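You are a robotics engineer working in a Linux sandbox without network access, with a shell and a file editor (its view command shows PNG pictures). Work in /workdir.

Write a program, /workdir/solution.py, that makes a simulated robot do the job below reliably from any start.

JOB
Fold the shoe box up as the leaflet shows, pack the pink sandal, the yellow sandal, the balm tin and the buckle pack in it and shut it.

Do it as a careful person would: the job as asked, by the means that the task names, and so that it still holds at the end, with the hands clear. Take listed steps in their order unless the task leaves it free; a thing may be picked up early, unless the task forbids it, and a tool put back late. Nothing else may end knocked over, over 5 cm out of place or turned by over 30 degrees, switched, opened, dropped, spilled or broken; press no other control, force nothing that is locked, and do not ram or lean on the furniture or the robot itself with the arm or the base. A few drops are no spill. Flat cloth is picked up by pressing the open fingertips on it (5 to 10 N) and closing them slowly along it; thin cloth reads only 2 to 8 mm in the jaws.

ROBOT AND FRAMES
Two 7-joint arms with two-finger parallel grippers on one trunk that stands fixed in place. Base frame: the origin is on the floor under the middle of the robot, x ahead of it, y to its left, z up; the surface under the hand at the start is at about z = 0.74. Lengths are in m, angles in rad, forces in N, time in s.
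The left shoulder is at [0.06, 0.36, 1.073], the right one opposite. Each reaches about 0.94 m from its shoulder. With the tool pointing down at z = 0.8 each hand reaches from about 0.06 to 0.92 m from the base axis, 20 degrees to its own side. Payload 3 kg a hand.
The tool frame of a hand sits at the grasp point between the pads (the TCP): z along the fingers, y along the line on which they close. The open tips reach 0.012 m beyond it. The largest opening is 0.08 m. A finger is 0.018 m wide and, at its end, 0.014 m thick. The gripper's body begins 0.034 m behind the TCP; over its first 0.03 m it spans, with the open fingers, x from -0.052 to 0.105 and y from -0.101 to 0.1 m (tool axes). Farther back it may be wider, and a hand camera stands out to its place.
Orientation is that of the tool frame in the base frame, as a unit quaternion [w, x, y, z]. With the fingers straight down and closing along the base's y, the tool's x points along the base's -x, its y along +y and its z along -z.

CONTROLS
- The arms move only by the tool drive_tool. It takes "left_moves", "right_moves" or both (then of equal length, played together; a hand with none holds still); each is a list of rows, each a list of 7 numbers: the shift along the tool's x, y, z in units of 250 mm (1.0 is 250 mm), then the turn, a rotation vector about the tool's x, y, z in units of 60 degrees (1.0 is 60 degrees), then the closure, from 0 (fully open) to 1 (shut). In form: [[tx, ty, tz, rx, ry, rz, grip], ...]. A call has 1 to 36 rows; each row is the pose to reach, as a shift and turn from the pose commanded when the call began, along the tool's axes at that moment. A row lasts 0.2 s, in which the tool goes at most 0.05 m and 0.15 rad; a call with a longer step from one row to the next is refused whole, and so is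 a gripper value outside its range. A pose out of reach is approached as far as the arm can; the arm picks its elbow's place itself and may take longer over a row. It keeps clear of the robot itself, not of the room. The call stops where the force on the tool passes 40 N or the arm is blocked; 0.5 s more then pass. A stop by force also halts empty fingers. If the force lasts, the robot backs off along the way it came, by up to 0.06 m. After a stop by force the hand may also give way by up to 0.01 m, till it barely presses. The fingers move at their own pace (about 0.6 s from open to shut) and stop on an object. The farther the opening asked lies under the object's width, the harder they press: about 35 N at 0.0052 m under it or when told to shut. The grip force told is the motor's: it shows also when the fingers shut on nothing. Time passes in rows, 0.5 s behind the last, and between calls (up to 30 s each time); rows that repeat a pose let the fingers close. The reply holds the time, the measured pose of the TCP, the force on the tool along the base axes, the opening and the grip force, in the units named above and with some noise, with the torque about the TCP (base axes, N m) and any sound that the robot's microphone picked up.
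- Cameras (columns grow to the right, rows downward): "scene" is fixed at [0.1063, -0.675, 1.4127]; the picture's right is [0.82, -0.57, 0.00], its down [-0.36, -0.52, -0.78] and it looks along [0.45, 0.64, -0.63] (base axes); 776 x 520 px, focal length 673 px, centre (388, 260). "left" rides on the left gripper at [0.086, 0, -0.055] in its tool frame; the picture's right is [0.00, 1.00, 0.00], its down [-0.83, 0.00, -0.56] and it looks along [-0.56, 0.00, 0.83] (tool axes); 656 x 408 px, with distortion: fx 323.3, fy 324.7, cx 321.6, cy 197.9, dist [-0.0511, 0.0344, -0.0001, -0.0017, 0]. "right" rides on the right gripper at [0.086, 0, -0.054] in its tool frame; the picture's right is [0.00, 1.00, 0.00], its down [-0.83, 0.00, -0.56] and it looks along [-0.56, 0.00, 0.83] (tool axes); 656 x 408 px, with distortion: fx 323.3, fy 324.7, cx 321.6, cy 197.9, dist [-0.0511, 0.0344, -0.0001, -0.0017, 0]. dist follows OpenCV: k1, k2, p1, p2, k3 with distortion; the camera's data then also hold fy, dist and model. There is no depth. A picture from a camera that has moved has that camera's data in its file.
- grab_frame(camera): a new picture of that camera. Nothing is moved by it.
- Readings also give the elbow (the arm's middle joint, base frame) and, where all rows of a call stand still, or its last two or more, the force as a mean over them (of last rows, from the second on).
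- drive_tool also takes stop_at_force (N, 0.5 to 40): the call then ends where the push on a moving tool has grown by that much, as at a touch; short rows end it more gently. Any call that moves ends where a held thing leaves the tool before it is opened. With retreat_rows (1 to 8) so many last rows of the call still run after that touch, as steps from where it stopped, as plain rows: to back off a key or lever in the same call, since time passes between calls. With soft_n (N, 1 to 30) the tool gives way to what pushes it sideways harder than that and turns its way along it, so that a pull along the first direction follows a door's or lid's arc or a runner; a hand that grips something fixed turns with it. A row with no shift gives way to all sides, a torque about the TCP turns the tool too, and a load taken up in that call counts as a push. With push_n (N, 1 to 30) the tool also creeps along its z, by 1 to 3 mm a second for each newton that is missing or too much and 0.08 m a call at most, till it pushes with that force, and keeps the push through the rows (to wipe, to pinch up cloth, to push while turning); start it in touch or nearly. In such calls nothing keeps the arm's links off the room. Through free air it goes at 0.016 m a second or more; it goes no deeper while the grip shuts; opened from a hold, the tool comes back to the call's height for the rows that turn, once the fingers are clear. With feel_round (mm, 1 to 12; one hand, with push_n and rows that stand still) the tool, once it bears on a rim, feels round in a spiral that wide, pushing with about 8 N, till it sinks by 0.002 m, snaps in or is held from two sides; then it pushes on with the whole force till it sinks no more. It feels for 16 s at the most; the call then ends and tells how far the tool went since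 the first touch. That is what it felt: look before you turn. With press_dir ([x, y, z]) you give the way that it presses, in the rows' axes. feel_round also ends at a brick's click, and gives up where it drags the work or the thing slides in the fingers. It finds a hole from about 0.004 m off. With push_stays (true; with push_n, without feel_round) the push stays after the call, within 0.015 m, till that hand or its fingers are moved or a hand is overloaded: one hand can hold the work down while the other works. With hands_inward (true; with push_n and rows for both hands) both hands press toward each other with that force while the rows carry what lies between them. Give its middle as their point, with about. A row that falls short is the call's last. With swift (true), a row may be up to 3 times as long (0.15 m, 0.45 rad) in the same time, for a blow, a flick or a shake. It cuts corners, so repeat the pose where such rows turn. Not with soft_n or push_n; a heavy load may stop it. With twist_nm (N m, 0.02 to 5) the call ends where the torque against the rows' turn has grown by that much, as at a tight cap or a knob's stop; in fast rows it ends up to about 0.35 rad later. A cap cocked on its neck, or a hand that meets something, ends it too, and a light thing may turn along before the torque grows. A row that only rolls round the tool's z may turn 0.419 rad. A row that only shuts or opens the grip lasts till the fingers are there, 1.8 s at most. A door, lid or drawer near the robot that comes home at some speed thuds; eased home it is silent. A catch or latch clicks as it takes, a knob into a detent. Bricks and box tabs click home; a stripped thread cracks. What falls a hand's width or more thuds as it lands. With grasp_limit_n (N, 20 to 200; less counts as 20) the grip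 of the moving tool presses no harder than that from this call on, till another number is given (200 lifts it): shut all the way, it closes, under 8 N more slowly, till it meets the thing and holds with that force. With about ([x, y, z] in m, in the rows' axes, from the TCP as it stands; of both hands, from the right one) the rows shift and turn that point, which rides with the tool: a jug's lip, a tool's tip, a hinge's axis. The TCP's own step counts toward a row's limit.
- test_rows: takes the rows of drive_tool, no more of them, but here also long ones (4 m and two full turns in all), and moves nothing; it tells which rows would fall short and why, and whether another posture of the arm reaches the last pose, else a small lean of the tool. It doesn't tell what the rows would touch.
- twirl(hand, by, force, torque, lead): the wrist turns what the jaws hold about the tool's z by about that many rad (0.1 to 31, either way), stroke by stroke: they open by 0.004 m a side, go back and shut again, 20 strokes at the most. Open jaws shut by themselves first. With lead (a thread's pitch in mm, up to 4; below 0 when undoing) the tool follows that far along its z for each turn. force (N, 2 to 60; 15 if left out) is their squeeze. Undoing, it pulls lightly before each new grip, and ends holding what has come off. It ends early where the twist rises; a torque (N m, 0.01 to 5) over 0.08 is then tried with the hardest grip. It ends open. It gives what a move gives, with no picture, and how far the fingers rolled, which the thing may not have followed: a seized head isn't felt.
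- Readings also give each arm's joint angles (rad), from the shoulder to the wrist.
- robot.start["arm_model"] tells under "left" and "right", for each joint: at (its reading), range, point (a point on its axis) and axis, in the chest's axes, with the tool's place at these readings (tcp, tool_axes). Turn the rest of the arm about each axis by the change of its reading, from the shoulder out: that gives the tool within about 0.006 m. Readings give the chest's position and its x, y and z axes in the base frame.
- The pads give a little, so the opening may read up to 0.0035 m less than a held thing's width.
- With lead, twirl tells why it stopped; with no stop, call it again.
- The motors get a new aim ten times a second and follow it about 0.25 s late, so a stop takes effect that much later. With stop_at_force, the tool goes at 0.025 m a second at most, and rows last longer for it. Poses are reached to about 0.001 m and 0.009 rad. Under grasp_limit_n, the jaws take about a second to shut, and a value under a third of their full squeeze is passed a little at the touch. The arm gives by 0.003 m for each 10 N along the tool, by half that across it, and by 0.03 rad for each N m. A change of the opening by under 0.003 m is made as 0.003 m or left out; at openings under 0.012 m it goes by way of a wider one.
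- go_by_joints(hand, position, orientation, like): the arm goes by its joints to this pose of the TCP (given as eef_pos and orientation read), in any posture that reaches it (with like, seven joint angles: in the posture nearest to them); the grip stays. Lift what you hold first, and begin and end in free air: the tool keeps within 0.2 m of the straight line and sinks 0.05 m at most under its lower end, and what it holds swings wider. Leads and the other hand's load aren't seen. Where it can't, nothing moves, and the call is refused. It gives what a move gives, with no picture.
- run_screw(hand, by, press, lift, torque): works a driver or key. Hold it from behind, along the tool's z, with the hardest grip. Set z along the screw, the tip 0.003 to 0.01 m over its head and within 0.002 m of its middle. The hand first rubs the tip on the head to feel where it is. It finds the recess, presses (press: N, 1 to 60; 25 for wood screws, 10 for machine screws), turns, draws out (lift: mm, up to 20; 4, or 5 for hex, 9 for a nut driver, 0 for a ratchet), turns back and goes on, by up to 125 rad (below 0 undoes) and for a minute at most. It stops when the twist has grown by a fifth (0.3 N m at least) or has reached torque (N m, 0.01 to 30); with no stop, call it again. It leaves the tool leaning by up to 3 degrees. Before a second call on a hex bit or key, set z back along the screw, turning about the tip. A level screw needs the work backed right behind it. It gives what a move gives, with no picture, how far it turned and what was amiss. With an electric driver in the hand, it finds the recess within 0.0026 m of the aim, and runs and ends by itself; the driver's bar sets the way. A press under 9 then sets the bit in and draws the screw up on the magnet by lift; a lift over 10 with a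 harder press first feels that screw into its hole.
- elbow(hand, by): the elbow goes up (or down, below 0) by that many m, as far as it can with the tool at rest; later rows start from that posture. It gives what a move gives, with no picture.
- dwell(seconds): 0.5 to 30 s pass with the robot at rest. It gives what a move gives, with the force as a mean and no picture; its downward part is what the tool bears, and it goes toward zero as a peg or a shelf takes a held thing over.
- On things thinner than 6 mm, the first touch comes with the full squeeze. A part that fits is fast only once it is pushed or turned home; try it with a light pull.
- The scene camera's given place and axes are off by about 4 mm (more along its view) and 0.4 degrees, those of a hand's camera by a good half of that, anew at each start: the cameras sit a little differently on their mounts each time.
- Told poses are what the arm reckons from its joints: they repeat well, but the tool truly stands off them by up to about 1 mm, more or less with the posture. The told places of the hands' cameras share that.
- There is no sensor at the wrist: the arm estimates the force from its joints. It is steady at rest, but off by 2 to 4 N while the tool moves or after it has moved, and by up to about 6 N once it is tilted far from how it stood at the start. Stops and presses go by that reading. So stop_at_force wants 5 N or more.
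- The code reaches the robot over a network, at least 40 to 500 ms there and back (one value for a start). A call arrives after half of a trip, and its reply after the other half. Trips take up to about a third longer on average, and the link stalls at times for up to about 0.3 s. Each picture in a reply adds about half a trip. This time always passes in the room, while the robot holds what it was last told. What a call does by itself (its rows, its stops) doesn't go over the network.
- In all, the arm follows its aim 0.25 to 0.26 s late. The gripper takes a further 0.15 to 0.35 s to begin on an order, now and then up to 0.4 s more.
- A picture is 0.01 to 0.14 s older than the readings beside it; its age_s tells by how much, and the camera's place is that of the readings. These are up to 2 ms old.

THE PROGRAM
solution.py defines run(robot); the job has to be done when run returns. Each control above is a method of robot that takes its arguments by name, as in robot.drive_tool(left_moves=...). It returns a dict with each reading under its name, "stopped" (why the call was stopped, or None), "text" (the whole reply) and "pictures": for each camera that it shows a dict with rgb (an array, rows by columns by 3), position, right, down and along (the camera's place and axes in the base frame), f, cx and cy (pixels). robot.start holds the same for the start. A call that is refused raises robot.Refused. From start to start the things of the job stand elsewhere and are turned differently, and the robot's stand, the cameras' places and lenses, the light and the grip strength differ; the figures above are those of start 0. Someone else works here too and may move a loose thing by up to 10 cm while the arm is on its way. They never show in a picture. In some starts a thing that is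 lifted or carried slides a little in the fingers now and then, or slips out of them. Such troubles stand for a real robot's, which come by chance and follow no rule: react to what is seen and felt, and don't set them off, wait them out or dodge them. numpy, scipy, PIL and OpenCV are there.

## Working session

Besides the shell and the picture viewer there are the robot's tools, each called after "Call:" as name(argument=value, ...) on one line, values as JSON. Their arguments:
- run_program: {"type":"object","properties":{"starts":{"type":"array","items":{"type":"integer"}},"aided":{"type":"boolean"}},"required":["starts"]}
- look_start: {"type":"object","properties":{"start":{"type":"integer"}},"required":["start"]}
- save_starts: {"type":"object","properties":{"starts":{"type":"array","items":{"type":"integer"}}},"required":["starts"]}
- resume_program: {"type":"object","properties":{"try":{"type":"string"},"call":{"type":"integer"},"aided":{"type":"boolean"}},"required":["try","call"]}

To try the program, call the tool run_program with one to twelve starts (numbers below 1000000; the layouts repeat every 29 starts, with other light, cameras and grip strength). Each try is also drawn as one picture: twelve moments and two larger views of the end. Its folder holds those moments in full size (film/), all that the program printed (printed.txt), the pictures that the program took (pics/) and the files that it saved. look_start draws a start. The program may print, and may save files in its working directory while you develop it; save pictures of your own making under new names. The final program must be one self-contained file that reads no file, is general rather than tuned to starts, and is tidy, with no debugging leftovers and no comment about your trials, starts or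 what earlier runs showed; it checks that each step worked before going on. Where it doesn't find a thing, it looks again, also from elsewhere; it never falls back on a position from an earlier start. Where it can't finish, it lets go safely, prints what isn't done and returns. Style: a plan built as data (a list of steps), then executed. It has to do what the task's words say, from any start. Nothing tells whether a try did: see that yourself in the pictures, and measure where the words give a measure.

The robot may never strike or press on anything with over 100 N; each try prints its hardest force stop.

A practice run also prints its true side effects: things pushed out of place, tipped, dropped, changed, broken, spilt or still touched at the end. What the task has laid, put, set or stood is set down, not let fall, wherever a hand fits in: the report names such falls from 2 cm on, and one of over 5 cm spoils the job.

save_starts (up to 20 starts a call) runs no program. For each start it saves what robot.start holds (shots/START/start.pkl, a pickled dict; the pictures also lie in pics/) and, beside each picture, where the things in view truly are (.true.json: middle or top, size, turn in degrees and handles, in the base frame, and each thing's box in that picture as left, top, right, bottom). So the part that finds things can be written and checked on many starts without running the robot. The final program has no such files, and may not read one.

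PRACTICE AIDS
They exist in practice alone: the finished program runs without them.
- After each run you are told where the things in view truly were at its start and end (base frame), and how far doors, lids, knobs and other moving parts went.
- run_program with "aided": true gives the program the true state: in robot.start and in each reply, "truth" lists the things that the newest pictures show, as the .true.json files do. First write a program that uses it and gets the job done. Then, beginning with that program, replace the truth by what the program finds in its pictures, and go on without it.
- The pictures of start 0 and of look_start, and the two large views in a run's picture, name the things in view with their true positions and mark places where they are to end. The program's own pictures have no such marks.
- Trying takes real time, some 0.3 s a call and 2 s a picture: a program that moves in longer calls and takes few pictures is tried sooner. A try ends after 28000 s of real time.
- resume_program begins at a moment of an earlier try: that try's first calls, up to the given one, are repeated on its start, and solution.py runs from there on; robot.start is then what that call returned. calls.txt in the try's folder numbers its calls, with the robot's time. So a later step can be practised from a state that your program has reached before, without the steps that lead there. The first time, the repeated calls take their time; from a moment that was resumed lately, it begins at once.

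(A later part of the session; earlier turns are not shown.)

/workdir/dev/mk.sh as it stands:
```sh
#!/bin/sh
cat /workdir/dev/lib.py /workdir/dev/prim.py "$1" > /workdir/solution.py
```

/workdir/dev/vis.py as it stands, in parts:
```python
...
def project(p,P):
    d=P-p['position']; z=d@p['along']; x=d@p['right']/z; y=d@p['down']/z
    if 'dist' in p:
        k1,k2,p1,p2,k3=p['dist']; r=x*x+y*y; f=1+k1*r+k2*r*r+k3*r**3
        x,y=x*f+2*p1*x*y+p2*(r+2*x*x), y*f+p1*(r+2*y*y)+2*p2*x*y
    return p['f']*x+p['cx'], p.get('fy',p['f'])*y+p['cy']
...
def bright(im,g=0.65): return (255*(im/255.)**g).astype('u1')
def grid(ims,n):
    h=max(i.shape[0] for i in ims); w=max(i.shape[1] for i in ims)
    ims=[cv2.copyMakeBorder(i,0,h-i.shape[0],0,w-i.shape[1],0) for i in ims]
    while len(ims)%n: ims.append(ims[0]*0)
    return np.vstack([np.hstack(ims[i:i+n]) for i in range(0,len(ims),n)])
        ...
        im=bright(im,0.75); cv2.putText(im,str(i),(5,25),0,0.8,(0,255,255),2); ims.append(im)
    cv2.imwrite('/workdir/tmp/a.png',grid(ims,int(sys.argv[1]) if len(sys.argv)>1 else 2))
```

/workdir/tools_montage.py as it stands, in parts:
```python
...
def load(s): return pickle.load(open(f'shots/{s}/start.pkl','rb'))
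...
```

Call:
run_program(starts=[0,5,8,21], aided=true)

```text
start 0: the program ran to its end; ended at 28 s after 24 calls; force stops 0; side effects: none; picture: runs/060_start0/film.png
truly, at the start (base frame, m): shoe box middle [0.447, 0.064, 0.741], turned 169.0 degrees; pink sandal middle [0.397, 0.386, 0.76], turned -42.0 degrees; shoe box inside top [0.446, 0.062, 0.743], turned 169.0 degrees; yellow sandal middle [0.722, -0.261, 0.76], turned -149.0 degrees; balm tin middle [0.563, 0.371, 0.75], turned 171.0 degrees; buckle pack middle [0.401, -0.319, 0.751], turned -111.0 degrees; shoe box left lid wing middle [0.523, -0.166, 0.741], turned to 0.0 degrees (shut 90.0, open 0.0); shoe box left back ear middle [0.554, -0.065, 0.741], turned to 0.0 degrees (shut 90.0, open 0.0); box leaflet middle [0.723, 0.062, 0.873], turned -89.0 degrees; shoe box inner wall middle [0.479, 0.222, 0.741], turned to -0.0 degrees (shut 90.0, open 0.0); shoe box wall top middle [0.473, 0.196, 0.741], turned to -0.0 degrees (shut 90.0, open 0.0); shoe box front wall middle [0.468, 0.168, 0.741], turned to -0.0 degrees (shut 90.0, open 0.0); shoe box left side middle [0.575, 0.038, 0.741], turned to 0.0 degrees (shut 90.0, open 0.0); shoe box left front ear middle [0.596, 0.143, 0.741], turned to -0.0 degrees (shut 90.0, open 0.0); shoe box right front ear middle [0.34, 0.196, 0.741], turned to -0.0 degrees (shut 90.0, open 0.0); shoe box lid middle [0.406, -0.139, 0.741], turned to 0.0 degrees (shut 90.0, open 0.0)
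truly, at the end (base frame, m): shoe box middle [0.447, 0.064, 0.741], turned 169.0 degrees; pink sandal middle [0.397, 0.386, 0.76], turned -42.0 degrees; yellow sandal middle [0.722, -0.261, 0.76], turned -149.0 degrees; balm tin middle [0.563, 0.371, 0.75], turned 171.0 degrees; buckle pack middle [0.401, -0.319, 0.751], turned -111.0 degrees; shoe box lid flap middle [0.386, -0.234, 0.741], turned to 0.0 degrees (shut 90.0, open 0.0); shoe box inner wall middle [0.479, 0.222, 0.741], turned to -0.0 degrees (shut 90.0, open 0.0); shoe box lid middle [0.406, -0.139, 0.741], turned to 0.0 degrees (shut 90.0, open 0.0); shoe box wall top middle [0.473, 0.196, 0.741], turned to -0.0 degrees (shut 90.0, open 0.0); lock pin middle [0.485, -0.515, 0.774], turned -90.0 degrees; shoe box left lid wing middle [0.523, -0.166, 0.741], turned to 0.0 degrees (shut 90.0, open 0.0); shoe box front wall middle [0.468, 0.168, 0.741], turned to -0.0 degrees (shut 90.0, open 0.0); guide pin middle [0.527, -0.515, 0.782], turned -90.0 degrees; shoe box right lid wing middle [0.286, -0.118, 0.741], turned to 0.0 degrees (shut 90.0, open 0.0); shoe box left front ear middle [0.596, 0.143, 0.741], turned to -0.0 degrees (shut 90.0, open 0.0); guide pin middle [0.567, -0.515, 0.782], turned -90.0 degrees
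truly, parts that move: shoe box left lid wing turns from 90 (shut) to 0 (open) degrees: 0 at the start, 0 to 0 on the way, 0 at the end; shoe box left back ear turns from 90 (shut) to 0 (open) degrees: 0 at the start, 0 to 0 on the way, 0 at the end; shoe box inner wall turns from 90 (shut) to 0 (open) degrees: -0 at the start, -0 to -0 on the way, -0 at the end; shoe box wall top turns from 90 (shut) to 0 (open) degrees: -0 at the start, -0 to -0 on the way, -0 at the end; shoe box front wall turns from 90 (shut) to 0 (open) degrees: -0 at the start, -0 to -0 on the way, -0 at the end; shoe box left side turns from 90 (shut) to 0 (open) degrees: 0 at the start, 0 to 0 on the way, 0 at the end; shoe box left front ear turns from 90 (shut) to 0 (open) degrees: -0 at the start, -0 to -0 on the way, -0 at the end; shoe box right front ear turns from 90 (shut) to 0 (open) degrees: -0 at the start, -0 to -0 on the way, -0 at the end

start 5: the program ran to its end; ended at 32 s after 24 calls; force stops 0; side effects: none; picture: runs/060_start5/film.png
truly, at the start (base frame, m): shoe box middle [0.437, 0.092, 0.741], turned 151.0 degrees; pink sandal middle [0.351, 0.378, 0.76], turned 91.0 degrees; shoe box inside top [0.436, 0.09, 0.743], turned 151.0 degrees; yellow sandal middle [0.302, -0.383, 0.76], turned 53.0 degrees; balm tin middle [0.429, 0.372, 0.75], turned 76.0 degrees; buckle pack middle [0.476, -0.248, 0.751], turned -82.0 degrees; box leaflet middle [0.771, -0.071, 0.873], turned -98.0 degrees; shoe box left back ear middle [0.501, -0.064, 0.741], turned to 0.0 degrees (shut 90.0, open 0.0); shoe box inner wall middle [0.514, 0.234, 0.741], turned to -0.0 degrees (shut 90.0, open 0.0); shoe box left lid wing middle [0.442, -0.151, 0.741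], turned to 0.0 degrees (shut 90.0, open 0.0); shoe box wall top middle [0.501, 0.21, 0.741], turned to -0.0 degrees (shut 90.0, open 0.0); shoe box left side middle [0.552, 0.029, 0.741], turned to 0.0 degrees (shut 90.0, open 0.0); shoe box front wall middle [0.488, 0.185, 0.741], turned to -0.0 degrees (shut 90.0, open 0.0); shoe box left front ear middle [0.603, 0.123, 0.741], turned to -0.0 degrees (shut 90.0, open 0.0); shoe box right front ear middle [0.373, 0.249, 0.741], turned to -0.0 degrees (shut 90.0, open 0.0); shoe box back wall middle [0.386, -0.001, 0.741], turned to -0.0 degrees (shut 90.0, open 0.0)
truly, at the end (base frame, m): shoe box middle [0.437, 0.092, 0.741], turned 151.0 degrees; pink sandal middle [0.351, 0.378, 0.76], turned 91.0 degrees; yellow sandal middle [0.302, -0.383, 0.76], turned 53.0 degrees; balm tin middle [0.429, 0.372, 0.75], turned 76.0 degrees; buckle pack middle [0.476, -0.248, 0.751], turned -82.0 degrees; shoe box left lid wing middle [0.442, -0.151, 0.741], turned to 0.0 degrees (shut 90.0, open 0.0); shoe box right front ear middle [0.373, 0.249, 0.741], turned to -0.0 degrees (shut 90.0, open 0.0); shoe box inner wall middle [0.514, 0.234, 0.741], turned to -0.0 degrees (shut 90.0, open 0.0); shoe box wall top middle [0.501, 0.21, 0.741], turned to -0.0 degrees (shut 90.0, open 0.0); shoe box left back ear middle [0.501, -0.064, 0.741], turned to 0.0 degrees (shut 90.0, open 0.0); shoe box lid flap middle [0.291, -0.175, 0.741], turned to 0.0 degrees (shut 90.0, open 0.0); shoe box front wall middle [0.488, 0.185, 0.741], turned to -0.0 degrees (shut 90.0, open 0.0); shoe box lid middle [0.337, -0.09, 0.741], turned to 0.0 degrees (shut 90.0, open 0.0); shoe box right side middle [0.322, 0.155, 0.741], turned to 0.0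 degrees (shut 90.0, open 0.0); shoe box back wall middle [0.386, -0.001, 0.741], turned to -0.0 degrees (shut 90.0, open 0.0); shoe box left side middle [0.552, 0.029, 0.741], turned to 0.0 degrees (shut 90.0, open 0.0)
truly, parts that move: shoe box left back ear turns from 90 (shut) to 0 (open) degrees: 0 at the start, 0 to 0 on the way, 0 at the end; shoe box inner wall turns from 90 (shut) to 0 (open) degrees: -0 at the start, -0 to -0 on the way, -0 at the end; shoe box left lid wing turns from 90 (shut) to 0 (open) degrees: 0 at the start, 0 to 0 on the way, 0 at the end; shoe box wall top turns from 90 (shut) to 0 (open) degrees: -0 at the start, -0 to -0 on the way, -0 at the end; shoe box left side turns from 90 (shut) to 0 (open) degrees: 0 at the start, 0 to 0 on the way, 0 at the end; shoe box front wall turns from 90 (shut) to 0 (open) degrees: -0 at the start, -0 to -0 on the way, -0 at the end; shoe box left front ear turns from 90 (shut) to 0 (open) degrees: -0 at the start, -0 to -0 on the way, -0 at the end; shoe box right front ear turns from 90 (shut) to 0 (open) degrees: -0 at the start, -0 to -0 on the way, -0 at the end
   ! right hand out of reach, approached as far as the arm can: row 2 (row 2: joint 4 at its end (1 is at the shoulder); short by 0.008 m and 0.035 rad)

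start 8: the program ran to its end; ended at 32 s after 24 calls; force stops 0; side effects: none; picture: runs/060_start8/film.png
truly, at the start (base frame, m): shoe box middle [0.53, 0.039, 0.741], turned 179.0 degrees; pink sandal middle [0.647, 0.299, 0.76], turned 64.0 degrees; shoe box inside top [0.53, 0.037, 0.743], turned 179.0 degrees; balm tin middle [0.419, 0.292, 0.75], turned 74.0 degrees; buckle pack middle [0.535, -0.367, 0.751], turned -133.0 degrees; shoe box lid flap middle [0.523, -0.265, 0.741], turned to 0.0 degrees (shut 90.0, open 0.0); shoe box wall top middle [0.533, 0.173, 0.741], turned to -0.0 degrees (shut 90.0, open 0.0); shoe box inner wall middle [0.534, 0.2, 0.741], turned to -0.0 degrees (shut 90.0, open 0.0); shoe box front wall middle [0.533, 0.145, 0.741], turned to -0.0 degrees (shut 90.0, open 0.0); shoe box lid middle [0.526, -0.168, 0.741], turned to 0.0 degrees (shut 90.0, open 0.0); shoe box left front ear middle [0.664, 0.143, 0.741], turned to -0.0 degrees (shut 90.0, open 0.0); shoe box left lid wing middle [0.646, -0.174, 0.741], turned to 0.0 degrees (shut 90.0, open 0.0); shoe box right lid wing middle [0.405, -0.169, 0.741], turned to 0.0 degrees (shut 90.0, open 0.0); shoe box left side middle [0.661, 0.036, 0.741], turned to 0.0 degrees (shut 90.0, open 0.0); shoe box right front ear middle [0.402, 0.149, 0.741], turned to -0.0 degrees (shut 90.0, open 0.0); shoe box back wall middle [0.528, -0.067, 0.741], turned to -0.0 degrees (shut 90.0, open 0.0)
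truly, at the end (base frame, m): shoe box middle [0.53, 0.039, 0.741], turned 179.0 degrees; pink sandal middle [0.647, 0.299, 0.76], turned 64.0 degrees; shoe box inside top [0.53, 0.037, 0.743], turned 179.0 degrees; balm tin middle [0.419, 0.292, 0.75], turned 74.0 degrees; buckle pack middle [0.535, -0.367, 0.751], turned -133.0 degrees; shoe box lid flap middle [0.523, -0.265, 0.741], turned to 0.0 degrees (shut 90.0, open 0.0); shoe box right front ear middle [0.402, 0.149, 0.741], turned to -0.0 degrees (shut 90.0, open 0.0); shoe box inner wall middle [0.534, 0.2, 0.741], turned to -0.0 degrees (shut 90.0, open 0.0); shoe box wall top middle [0.533, 0.173, 0.741], turned to -0.0 degrees (shut 90.0, open 0.0); shoe box front wall middle [0.533, 0.145, 0.741], turned to -0.0 degrees (shut 90.0, open 0.0); shoe box lid middle [0.526, -0.168, 0.741], turned to 0.0 degrees (shut 90.0, open 0.0); shoe box left lid wing middle [0.646, -0.174, 0.741], turned to 0.0 degrees (shut 90.0, open 0.0); shoe box right lid wing middle [0.405, -0.169, 0.741], turned to 0.0 degrees (shut 90.0, open 0.0); lock pin middle [0.485, -0.615, 0.774], turned -90.0 degrees; guide pin middle [0.567, -0.615, 0.782], turned -90.0 degrees; shoe box right side middle [0.399, 0.042, 0.741], turned to 0.0 degrees (shut 90.0, open 0.0)
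truly, parts that move: shoe box lid flap turns from 90 (shut) to 0 (open) degrees: 0 at the start, 0 to 0 on the way, 0 at the end; shoe box wall top turns from 90 (shut) to 0 (open) degrees: -0 at the start, -0 to -0 on the way, -0 at the end; shoe box inner wall turns from 90 (shut) to 0 (open) degrees: -0 at the start, -0 to -0 on the way, -0 at the end; shoe box front wall turns from 90 (shut) to 0 (open) degrees: -0 at the start, -0 to -0 on the way, -0 at the end; shoe box lid turns from 90 (shut) to 0 (open) degrees: 0 at the start, 0 to 0 on the way, 0 at the end; shoe box left front ear turns from 90 (shut) to 0 (open) degrees: -0 at the start, -0 to -0 on the way, -0 at the end; shoe box left lid wing turns from 90 (shut) to 0 (open) degrees: 0 at the start, 0 to 0 on the way, 0 at the end; shoe box right lid wing turns from 90 (shut) to 0 (open) degrees: 0 at the start, 0 to 0 on the way, 0 at the end

start 21: the program ran to its end; ended at 21 s after 24 calls; force stops 0; side effects: none; picture: runs/060_start21/film.png
truly, at the start (base frame, m): shoe box middle [0.343, 0.026, 0.741], turned -176.0 degrees; pink sandal middle [0.406, 0.333, 0.76], turned 70.0 degrees; shoe box inside top [0.343, 0.024, 0.743], turned -176.0 degrees; yellow sandal middle [0.489, -0.4, 0.76], turned 79.0 degrees; balm tin middle [0.612, 0.285, 0.75], turned -44.0 degrees; buckle pack middle [0.389, -0.369, 0.751], turned 1.0 degrees; shoe box left lid wing middle [0.478, -0.176, 0.741], turned to 0.0 degrees (shut 90.0, open 0.0); shoe box left back ear middle [0.481, -0.07, 0.741], turned to 0.0 degrees (shut 90.0, open 0.0); box leaflet middle [0.683, -0.011, 0.873], turned -101.0 degrees; shoe box lid flap middle [0.364, -0.277, 0.741], turned to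 0.0 degrees (shut 90.0, open 0.0); shoe box lid middle [0.357, -0.181, 0.741], turned to 0.0 degrees (shut 90.0, open 0.0); shoe box left front ear middle [0.467, 0.142, 0.741], turned to -0.0 degrees (shut 90.0, open 0.0); shoe box back wall middle [0.351, -0.08, 0.741], turned to -0.0 degrees (shut 90.0, open 0.0); shoe box left side middle [0.474, 0.035, 0.741], turned to 0.0 degrees (shut 90.0, open 0.0); shoe box right lid wing middle [0.237, -0.192, 0.741], turned to 0.0 degrees (shut 90.0, open 0.0); guide pin middle [0.517, -0.565, 0.782], turned -90.0 degrees
truly, at the end (base frame, m): shoe box middle [0.343, 0.026, 0.741], turned -176.0 degrees; pink sandal middle [0.406, 0.333, 0.76], turned 70.0 degrees; shoe box inside top [0.343, 0.024, 0.743], turned -176.0 degrees; yellow sandal middle [0.489, -0.4, 0.76], turned 79.0 degrees; balm tin middle [0.612, 0.285, 0.75], turned -44.0 degrees; buckle pack middle [0.389, -0.369, 0.751], turned 1.0 degrees; shoe box lid flap middle [0.364, -0.277, 0.741], turned to 0.0 degrees (shut 90.0, open 0.0); lock pin middle [0.389, -0.565, 0.774], turned -90.0 degrees; lock pin middle [0.435, -0.565, 0.774], turned -90.0 degrees; shoe box lid middle [0.357, -0.181, 0.741], turned to 0.0 degrees (shut 90.0, open 0.0); shoe box left front ear middle [0.467, 0.142, 0.741], turned to -0.0 degrees (shut 90.0, open 0.0); guide pin middle [0.477, -0.565, 0.782], turned -90.0 degrees; shoe box left lid wing middle [0.478, -0.176, 0.741], turned to 0.0 degrees (shut 90.0, open 0.0); guide pin middle [0.517, -0.565, 0.782], turned -90.0 degrees; shoe box right lid wing middle [0.237, -0.192, 0.741], turned to 0.0 degrees (shut 90.0, open 0.0); shoe box left side middle [0.474, 0.035, 0.741], turned to 0.0 degrees (shut 90.0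, open 0.0)
truly, parts that move: shoe box left lid wing turns from 90 (shut) to 0 (open) degrees: 0 at the start, 0 to 0 on the way, 0 at the end; shoe box left back ear turns from 90 (shut) to 0 (open) degrees: 0 at the start, 0 to 0 on the way, 0 at the end; shoe box lid flap turns from 90 (shut) to 0 (open) degrees: 0 at the start, 0 to 0 on the way, 0 at the end; shoe box lid turns from 90 (shut) to 0 (open) degrees: 0 at the start, 0 to 0 on the way, 0 at the end; shoe box left front ear turns from 90 (shut) to 0 (open) degrees: -0 at the start, -0 to -0 on the way, -0 at the end; shoe box back wall turns from 90 (shut) to 0 (open) degrees: -0 at the start, -0 to -0 on the way, -0 at the end; shoe box left side turns from 90 (shut) to 0 (open) degrees: 0 at the start, 0 to 0 on the way, 0 at the end; shoe box right lid wing turns from 90 (shut) to 0 (open) degrees: 0 at the start, 0 to 0 on the way, 0 at the end
```

```bash
cd /workdir; mkdir -p data; for s in 0 5 8 21; do cp runs/060_start$s/data.pkl data/s$s.pkl; done; cat > tmp/show.py <<'E'
import sys; sys.path.insert(0,'/workdir/dev')
from vis import *
# show.py cols start:idx,idx ...
ims=[]
for a in sys.argv[2:]:
    s,idx=a.split(':'); D=pickle.load(open(f'/workdir/data/s{s}.pkl','rb'))['data']
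    for i in idx.split(','):
        p=D[int(i)]['pic']; im=p['rgb'][:,:,::-1].copy()
        if 'dist' not in p: im=cv2.resize(im,(609,408),interpolation=cv2.INTER_AREA)
        cv2.putText(im,f"{s}:{i} {D[int(i)]['tag']}",(5,25),0,0.7,(0,0,255),2); ims.append(im)
cv2.imwrite('/workdir/tmp/a.png',grid(ims,int(sys.argv[1])))
E
python3 tmp/show.py 3 8:0,1,2,3,4,5,6,7,8,11,12,14; python3 -c "
import pickle
d=pickle.load(open('data/s8.pkl','rb')); print(d['data'][0]['read']); print({k:v for k,v in d['data'][0]['pic'].items() if k!='rgb'}); print(d['model'])"
```

```text
{'stopped': None, 'taken': ''}
{'position': array([0.3681, 0.2696, 1.2112]), 'right': array([-0.0014,  1.    , -0.0022]), 'down': array([0.9694, 0.0019, 0.2455]), 'along': array([ 0.2455, -0.0018, -0.9694]), 'f': 323.3, 'cx': 321.6, 'cy': 197.9, 'fy': 324.7, 'dist': array([-0.0511,  0.0344, -0.0001, -0.0017,  0.    ]), 'model': 'radial', 'age_s': 0.086}
{'left': {'at': [0.22672, 0.07487, 0.12409, 2.16107, -0.01187, 0.90652, 0.35709], 'range': [[-2.86234, 2.86234], [-1.72788, 1.72788], [-2.86234, 2.86234], [0.10472, 3.03687], [-2.86234, 2.86234], [-0.57596, 3.12414], [-3.64774, 2.07694]], 'point': [[0.06, 0.36, 0.0], [0.06, 0.36, 0.0], [0.083, 0.3547, 0.3151], [0.1603, 0.3264, 0.309], [0.4914, 0.2036, 0.1371], [0.4914, 0.2036, 0.1371], [0.5738, 0.1728, 0.0301]], 'axis': [[0.0, 0.0, -1.0], [0.2248, 0.9744, 0.0], [-0.0729, 0.0168, -0.9972], [0.3434, 0.9392, -0.0093], [-0.7373, 0.2757, 0.6167], [0.3503, 0.9366, 0.0001], [0.0002, -0.0002, 1.0]], 'slides': [False, False, False, False, False, False, False], 'tcp': [0.5738, 0.1728, -0.0699], 'tool_axes': [[-1.0, 0.0007, 0.0002], [0.0007, 1.0, 0.0002], [-0.0002, 0.0002, -1.0]]}, 'right': {'at': [0.11746, -0.1028, 0.09407, 2.39965, 0.01292, 0.84439, 0.20246], 'range':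 [[-2.86234, 2.86234], [-1.72788, 1.72788], [-2.86234, 2.86234], [0.10472, 3.03687], [-2.86234, 2.86234], [-0.57596, 3.12414], [-3.64774, 2.07694]], 'point': [[0.06, -0.36, 0.0], [0.06, -0.36, 0.0], [0.0278, -0.3638, 0.3143], [0.108, -0.3465, 0.3228], [0.4427, -0.2767, 0.1294], [0.4427, -0.2767, 0.1294], [0.5289, -0.259, 0.0223]], 'axis': [[0.0, 0.0, 1.0], [-0.1173, 0.9931, 0.0], [-0.1019, -0.012, 0.9947], [-0.2096, 0.9778, -0.0096], [0.7322, 0.1504, -0.6643], [-0.2011, 0.9796, 0.0001], [-0.0001, 0.0001, -1.0]], 'slides': [False, False, False, False, False, False, False], 'tcp': [0.5288, -0.259, -0.0777], 'tool_axes': [[-1.0, 0.0, 0.0001], [0.0, 1.0, 0.0001], [-0.0001, 0.0001, -1.0]]}}
```

View /workdir/tmp/a.png

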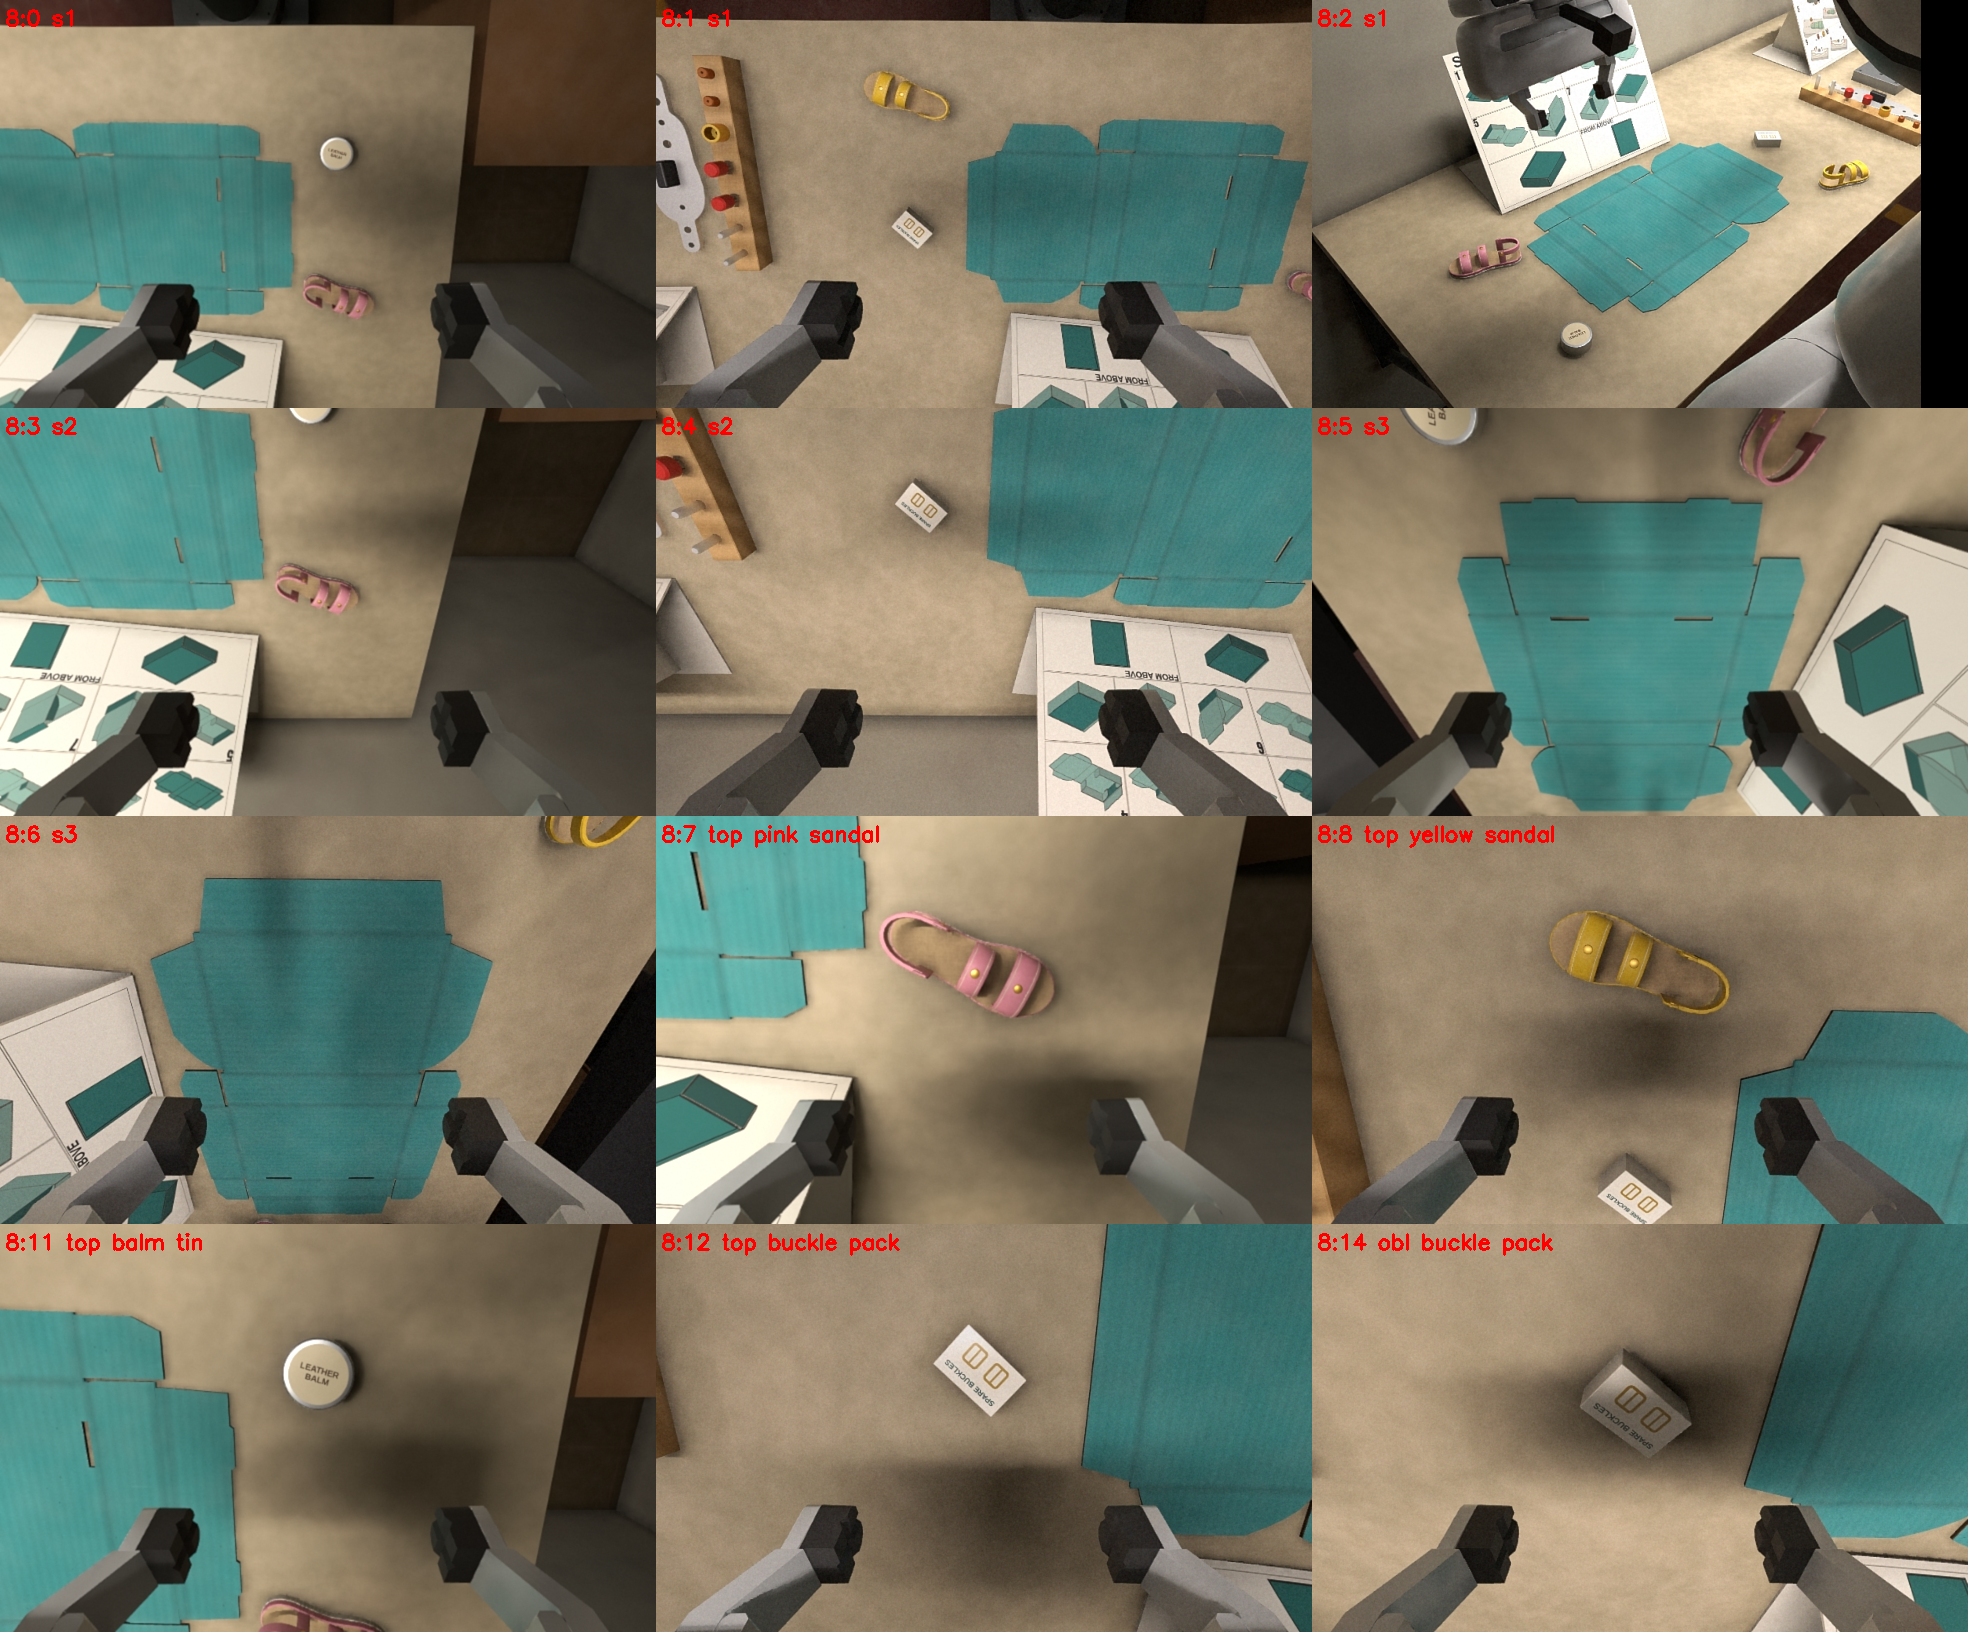

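```bash
cd /workdir; python3 tmp/show.py 3 0:0,1,4 5:0,1,11 21:0,1,12
```

```text
(no output)
```

View /workdir/tmp/a.png

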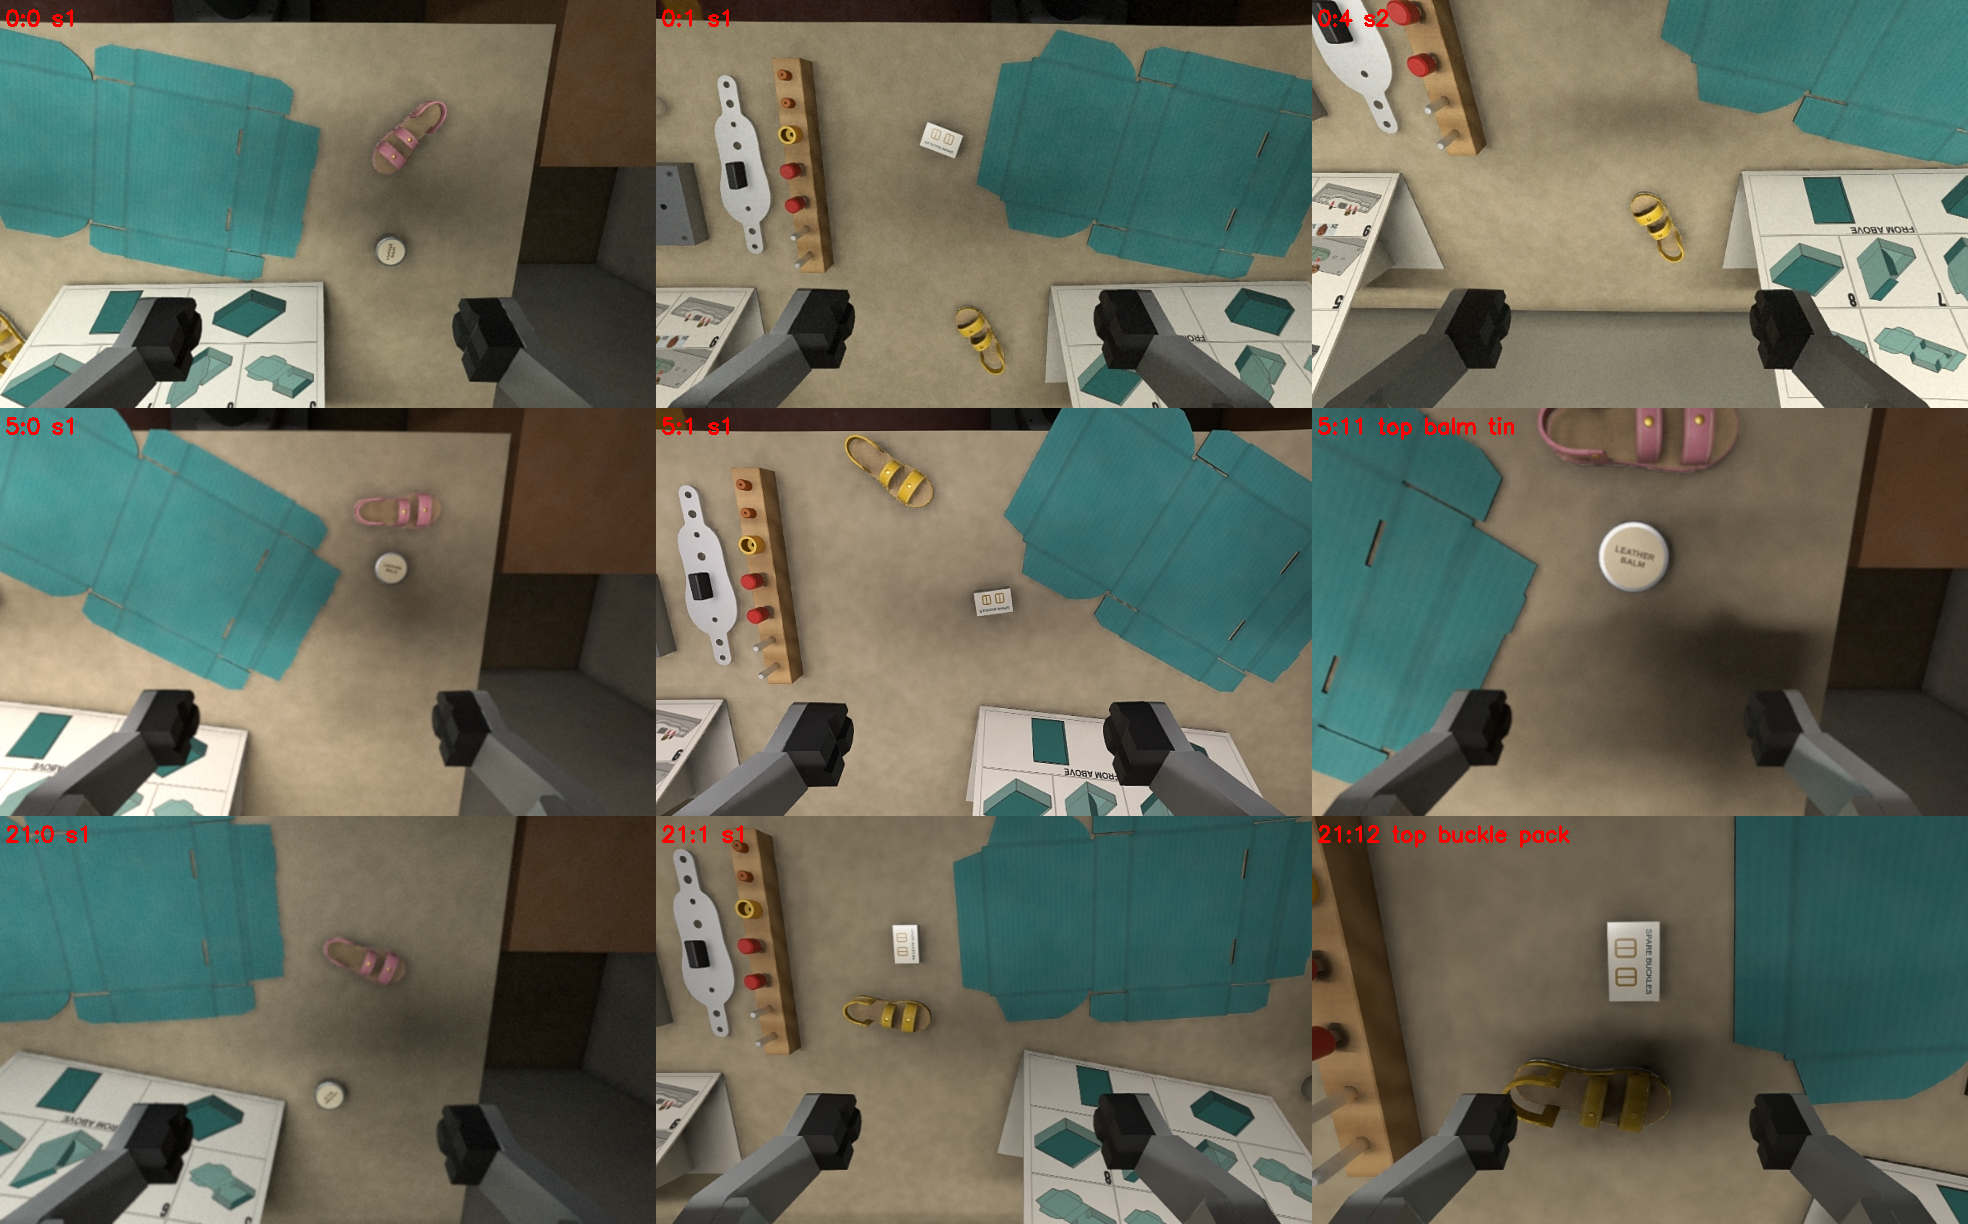

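```bash
cd /workdir; cat > tmp/r2.py <<'E'
import sys; sys.path.insert(0,'/workdir/dev')
from vis import *
D=pickle.load(open('/workdir/data/s0.pkl','rb'))['data']
t=[t for t in D[0]['truth'] if t['name']=='shoe box'][0]
c=np.array(t['centre'])*1000; a=np.radians(t['yaw']-180)
sc=3.6; ims=[]
for i,(v0,v1) in ((5,(200,-60)),(6,(-60,-335))):
    p=D[i]['pic']
    V,U=np.meshgrid(np.arange(v0,v1,-1/sc),np.arange(170,-170,-1/sc))
    P=np.stack([c[0]+U*np.cos(a)-V*np.sin(a),c[1]+U*np.sin(a)+V*np.cos(a),0*U+743],-1)/1000
    x,y=project(p,P)
    im=bright(cv2.remap(p['rgb'],x.astype('f4'),y.astype('f4'),cv2.INTER_CUBIC)[:,:,::-1],.8).copy()
    for u in range(-160,170,20):
        cv2.line(im,(0,int((170-u)*sc)),(12,int((170-u)*sc)),(0,0,255)); cv2.putText(im,str(u),(14,int((170-u)*sc)+4),0,.4,(0,0,255))
        for v in range(v0//20*20,v1,-20): cv2.circle(im,(int((v0-v)*sc),int((170-u)*sc)),1,(0,0,255),-1)
    for v in range(v0//20*20,v1,-20): cv2.putText(im,str(v),(int((v0-v)*sc)-12,12),0,.4,(0,0,255))
    ims.append(im)
cv2.imwrite('/workdir/tmp/a.png',np.hstack(ims))
E
python3 tmp/r2.py
```

```text
(no output)
```

View /workdir/tmp/a.png

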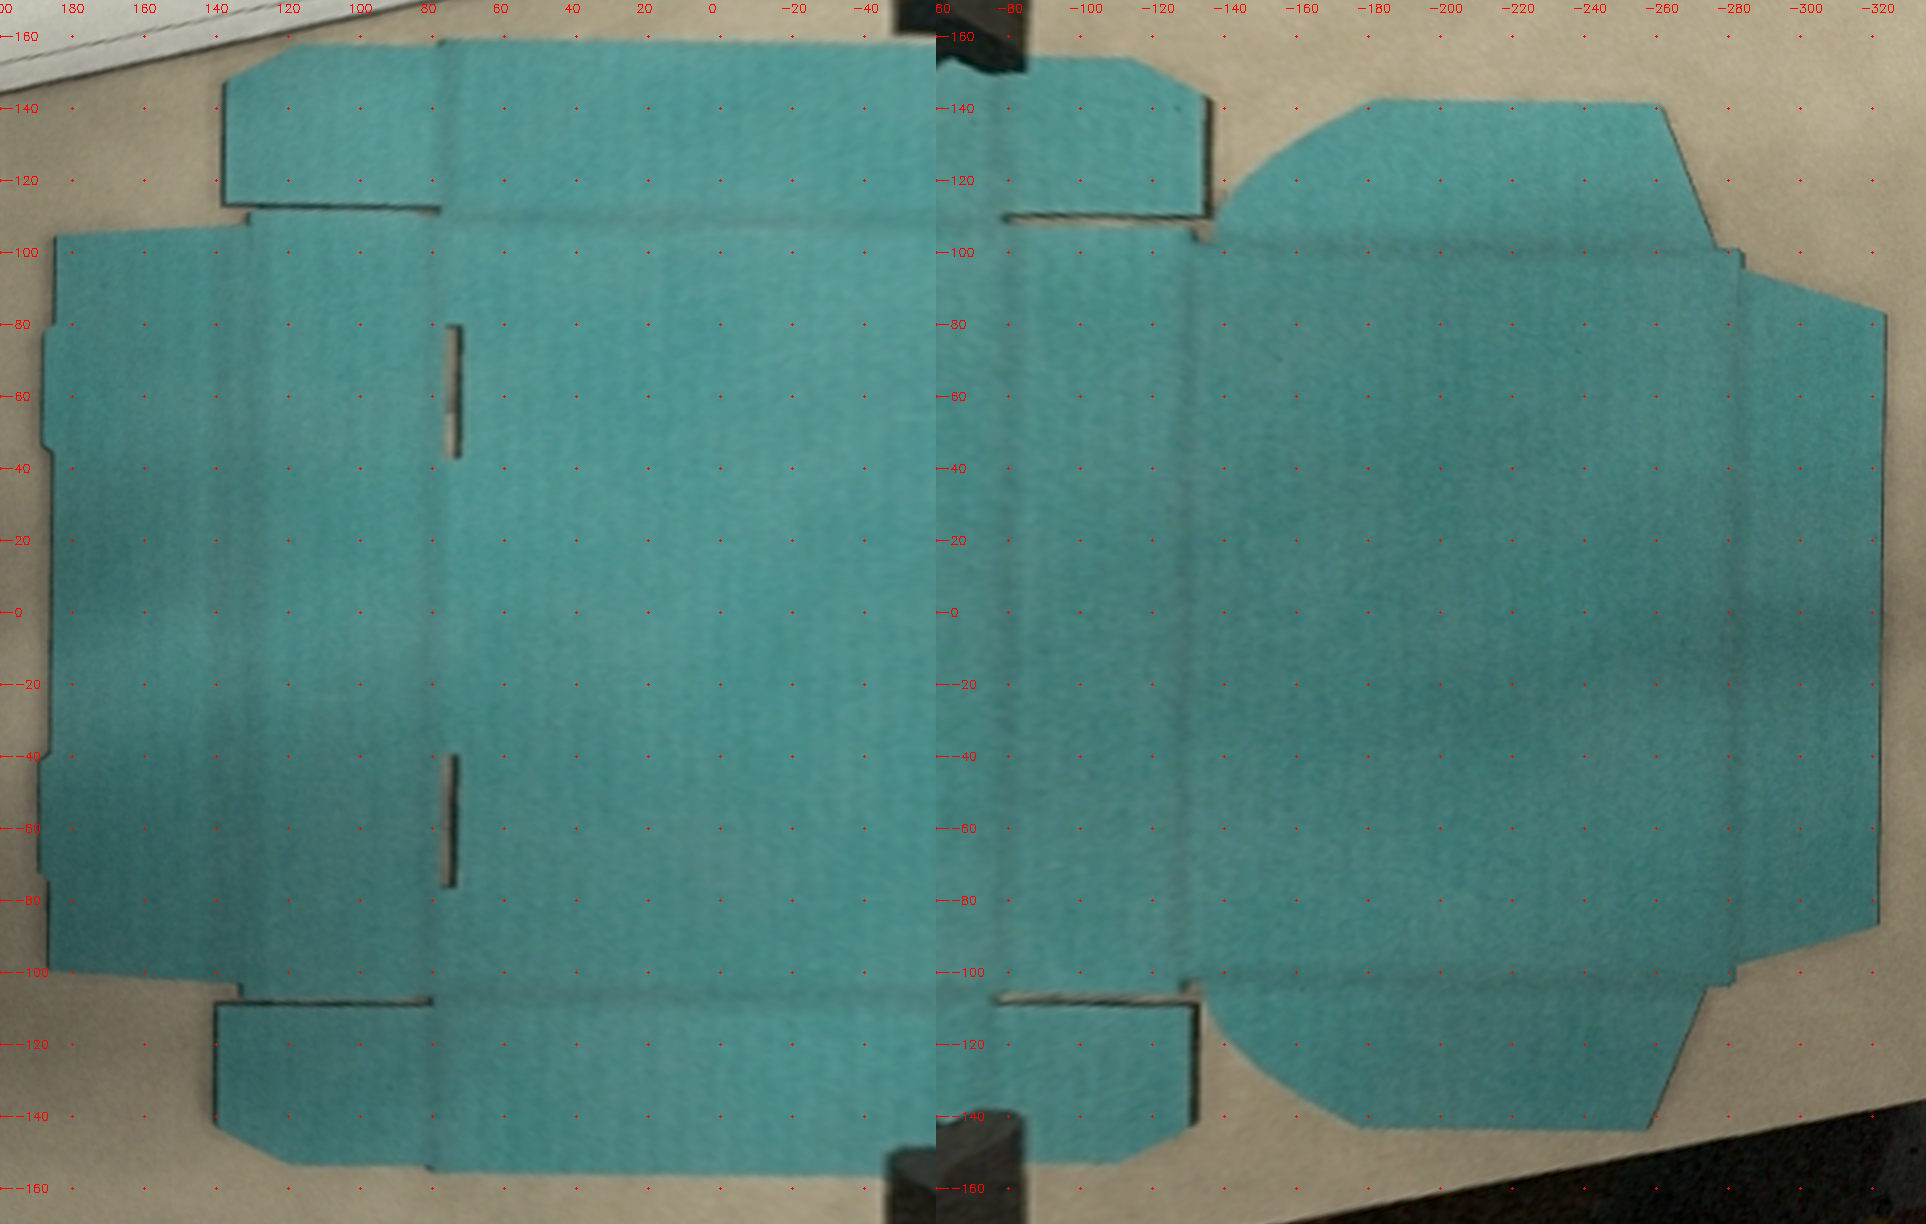

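```bash
cd /workdir; cat > tmp/r3.py <<'E'
import sys; sys.path.insert(0,'/workdir/dev')
from vis import *
ims=[]
for s,i,n,z in ((8,7,'pink sandal',12),(8,8,'yellow sandal',12),(5,7,'pink sandal',12),(0,8,'yellow sandal',12),(8,9,'pink sandal',0),(5,9,'pink sandal',0),(21,10,'yellow sandal',0),(0,10,'yellow sandal',0),(21,9,'pink sandal',0)):
    D=pickle.load(open(f'/workdir/data/s{s}.pkl','rb'))['data']
    t=[t for t in D[i]['truth'] if t['name']==n][0]
    c=np.array(t['centre'])*1000; a=np.radians(t['yaw']); sc=3.4
    p=D[i]['pic']
    U,V=np.meshgrid(np.arange(-85,85,1/sc),np.arange(50,-50,-1/sc))
    P=np.stack([c[0]+U*np.cos(a)-V*np.sin(a),c[1]+U*np.sin(a)+V*np.cos(a),0*U+740+z],-1)/1000
    x,y=project(p,P)
    im=bright(cv2.remap(p['rgb'],x.astype('f4'),y.astype('f4'),cv2.INTER_CUBIC)[:,:,::-1],.7).copy()
    for u in range(-80,81,20):
        for v in range(-40,41,20): cv2.circle(im,(int((u+85)*sc),int((50-v)*sc)),1+(u==0 and v==0),(255,0,0),-1)
    d=p['position']*1000-c; cv2.putText(im,f'cam {d[0]*np.cos(a)+d[1]*np.sin(a):.0f},{-d[0]*np.sin(a)+d[1]*np.cos(a):.0f},{d[2]+20:.0f}',(5,15),0,.5,(0,0,255))
    ims.append(im)
cv2.imwrite('/workdir/tmp/a.png',grid(ims,3))
E
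python3 tmp/r3.py
```

```text
(no output)
```

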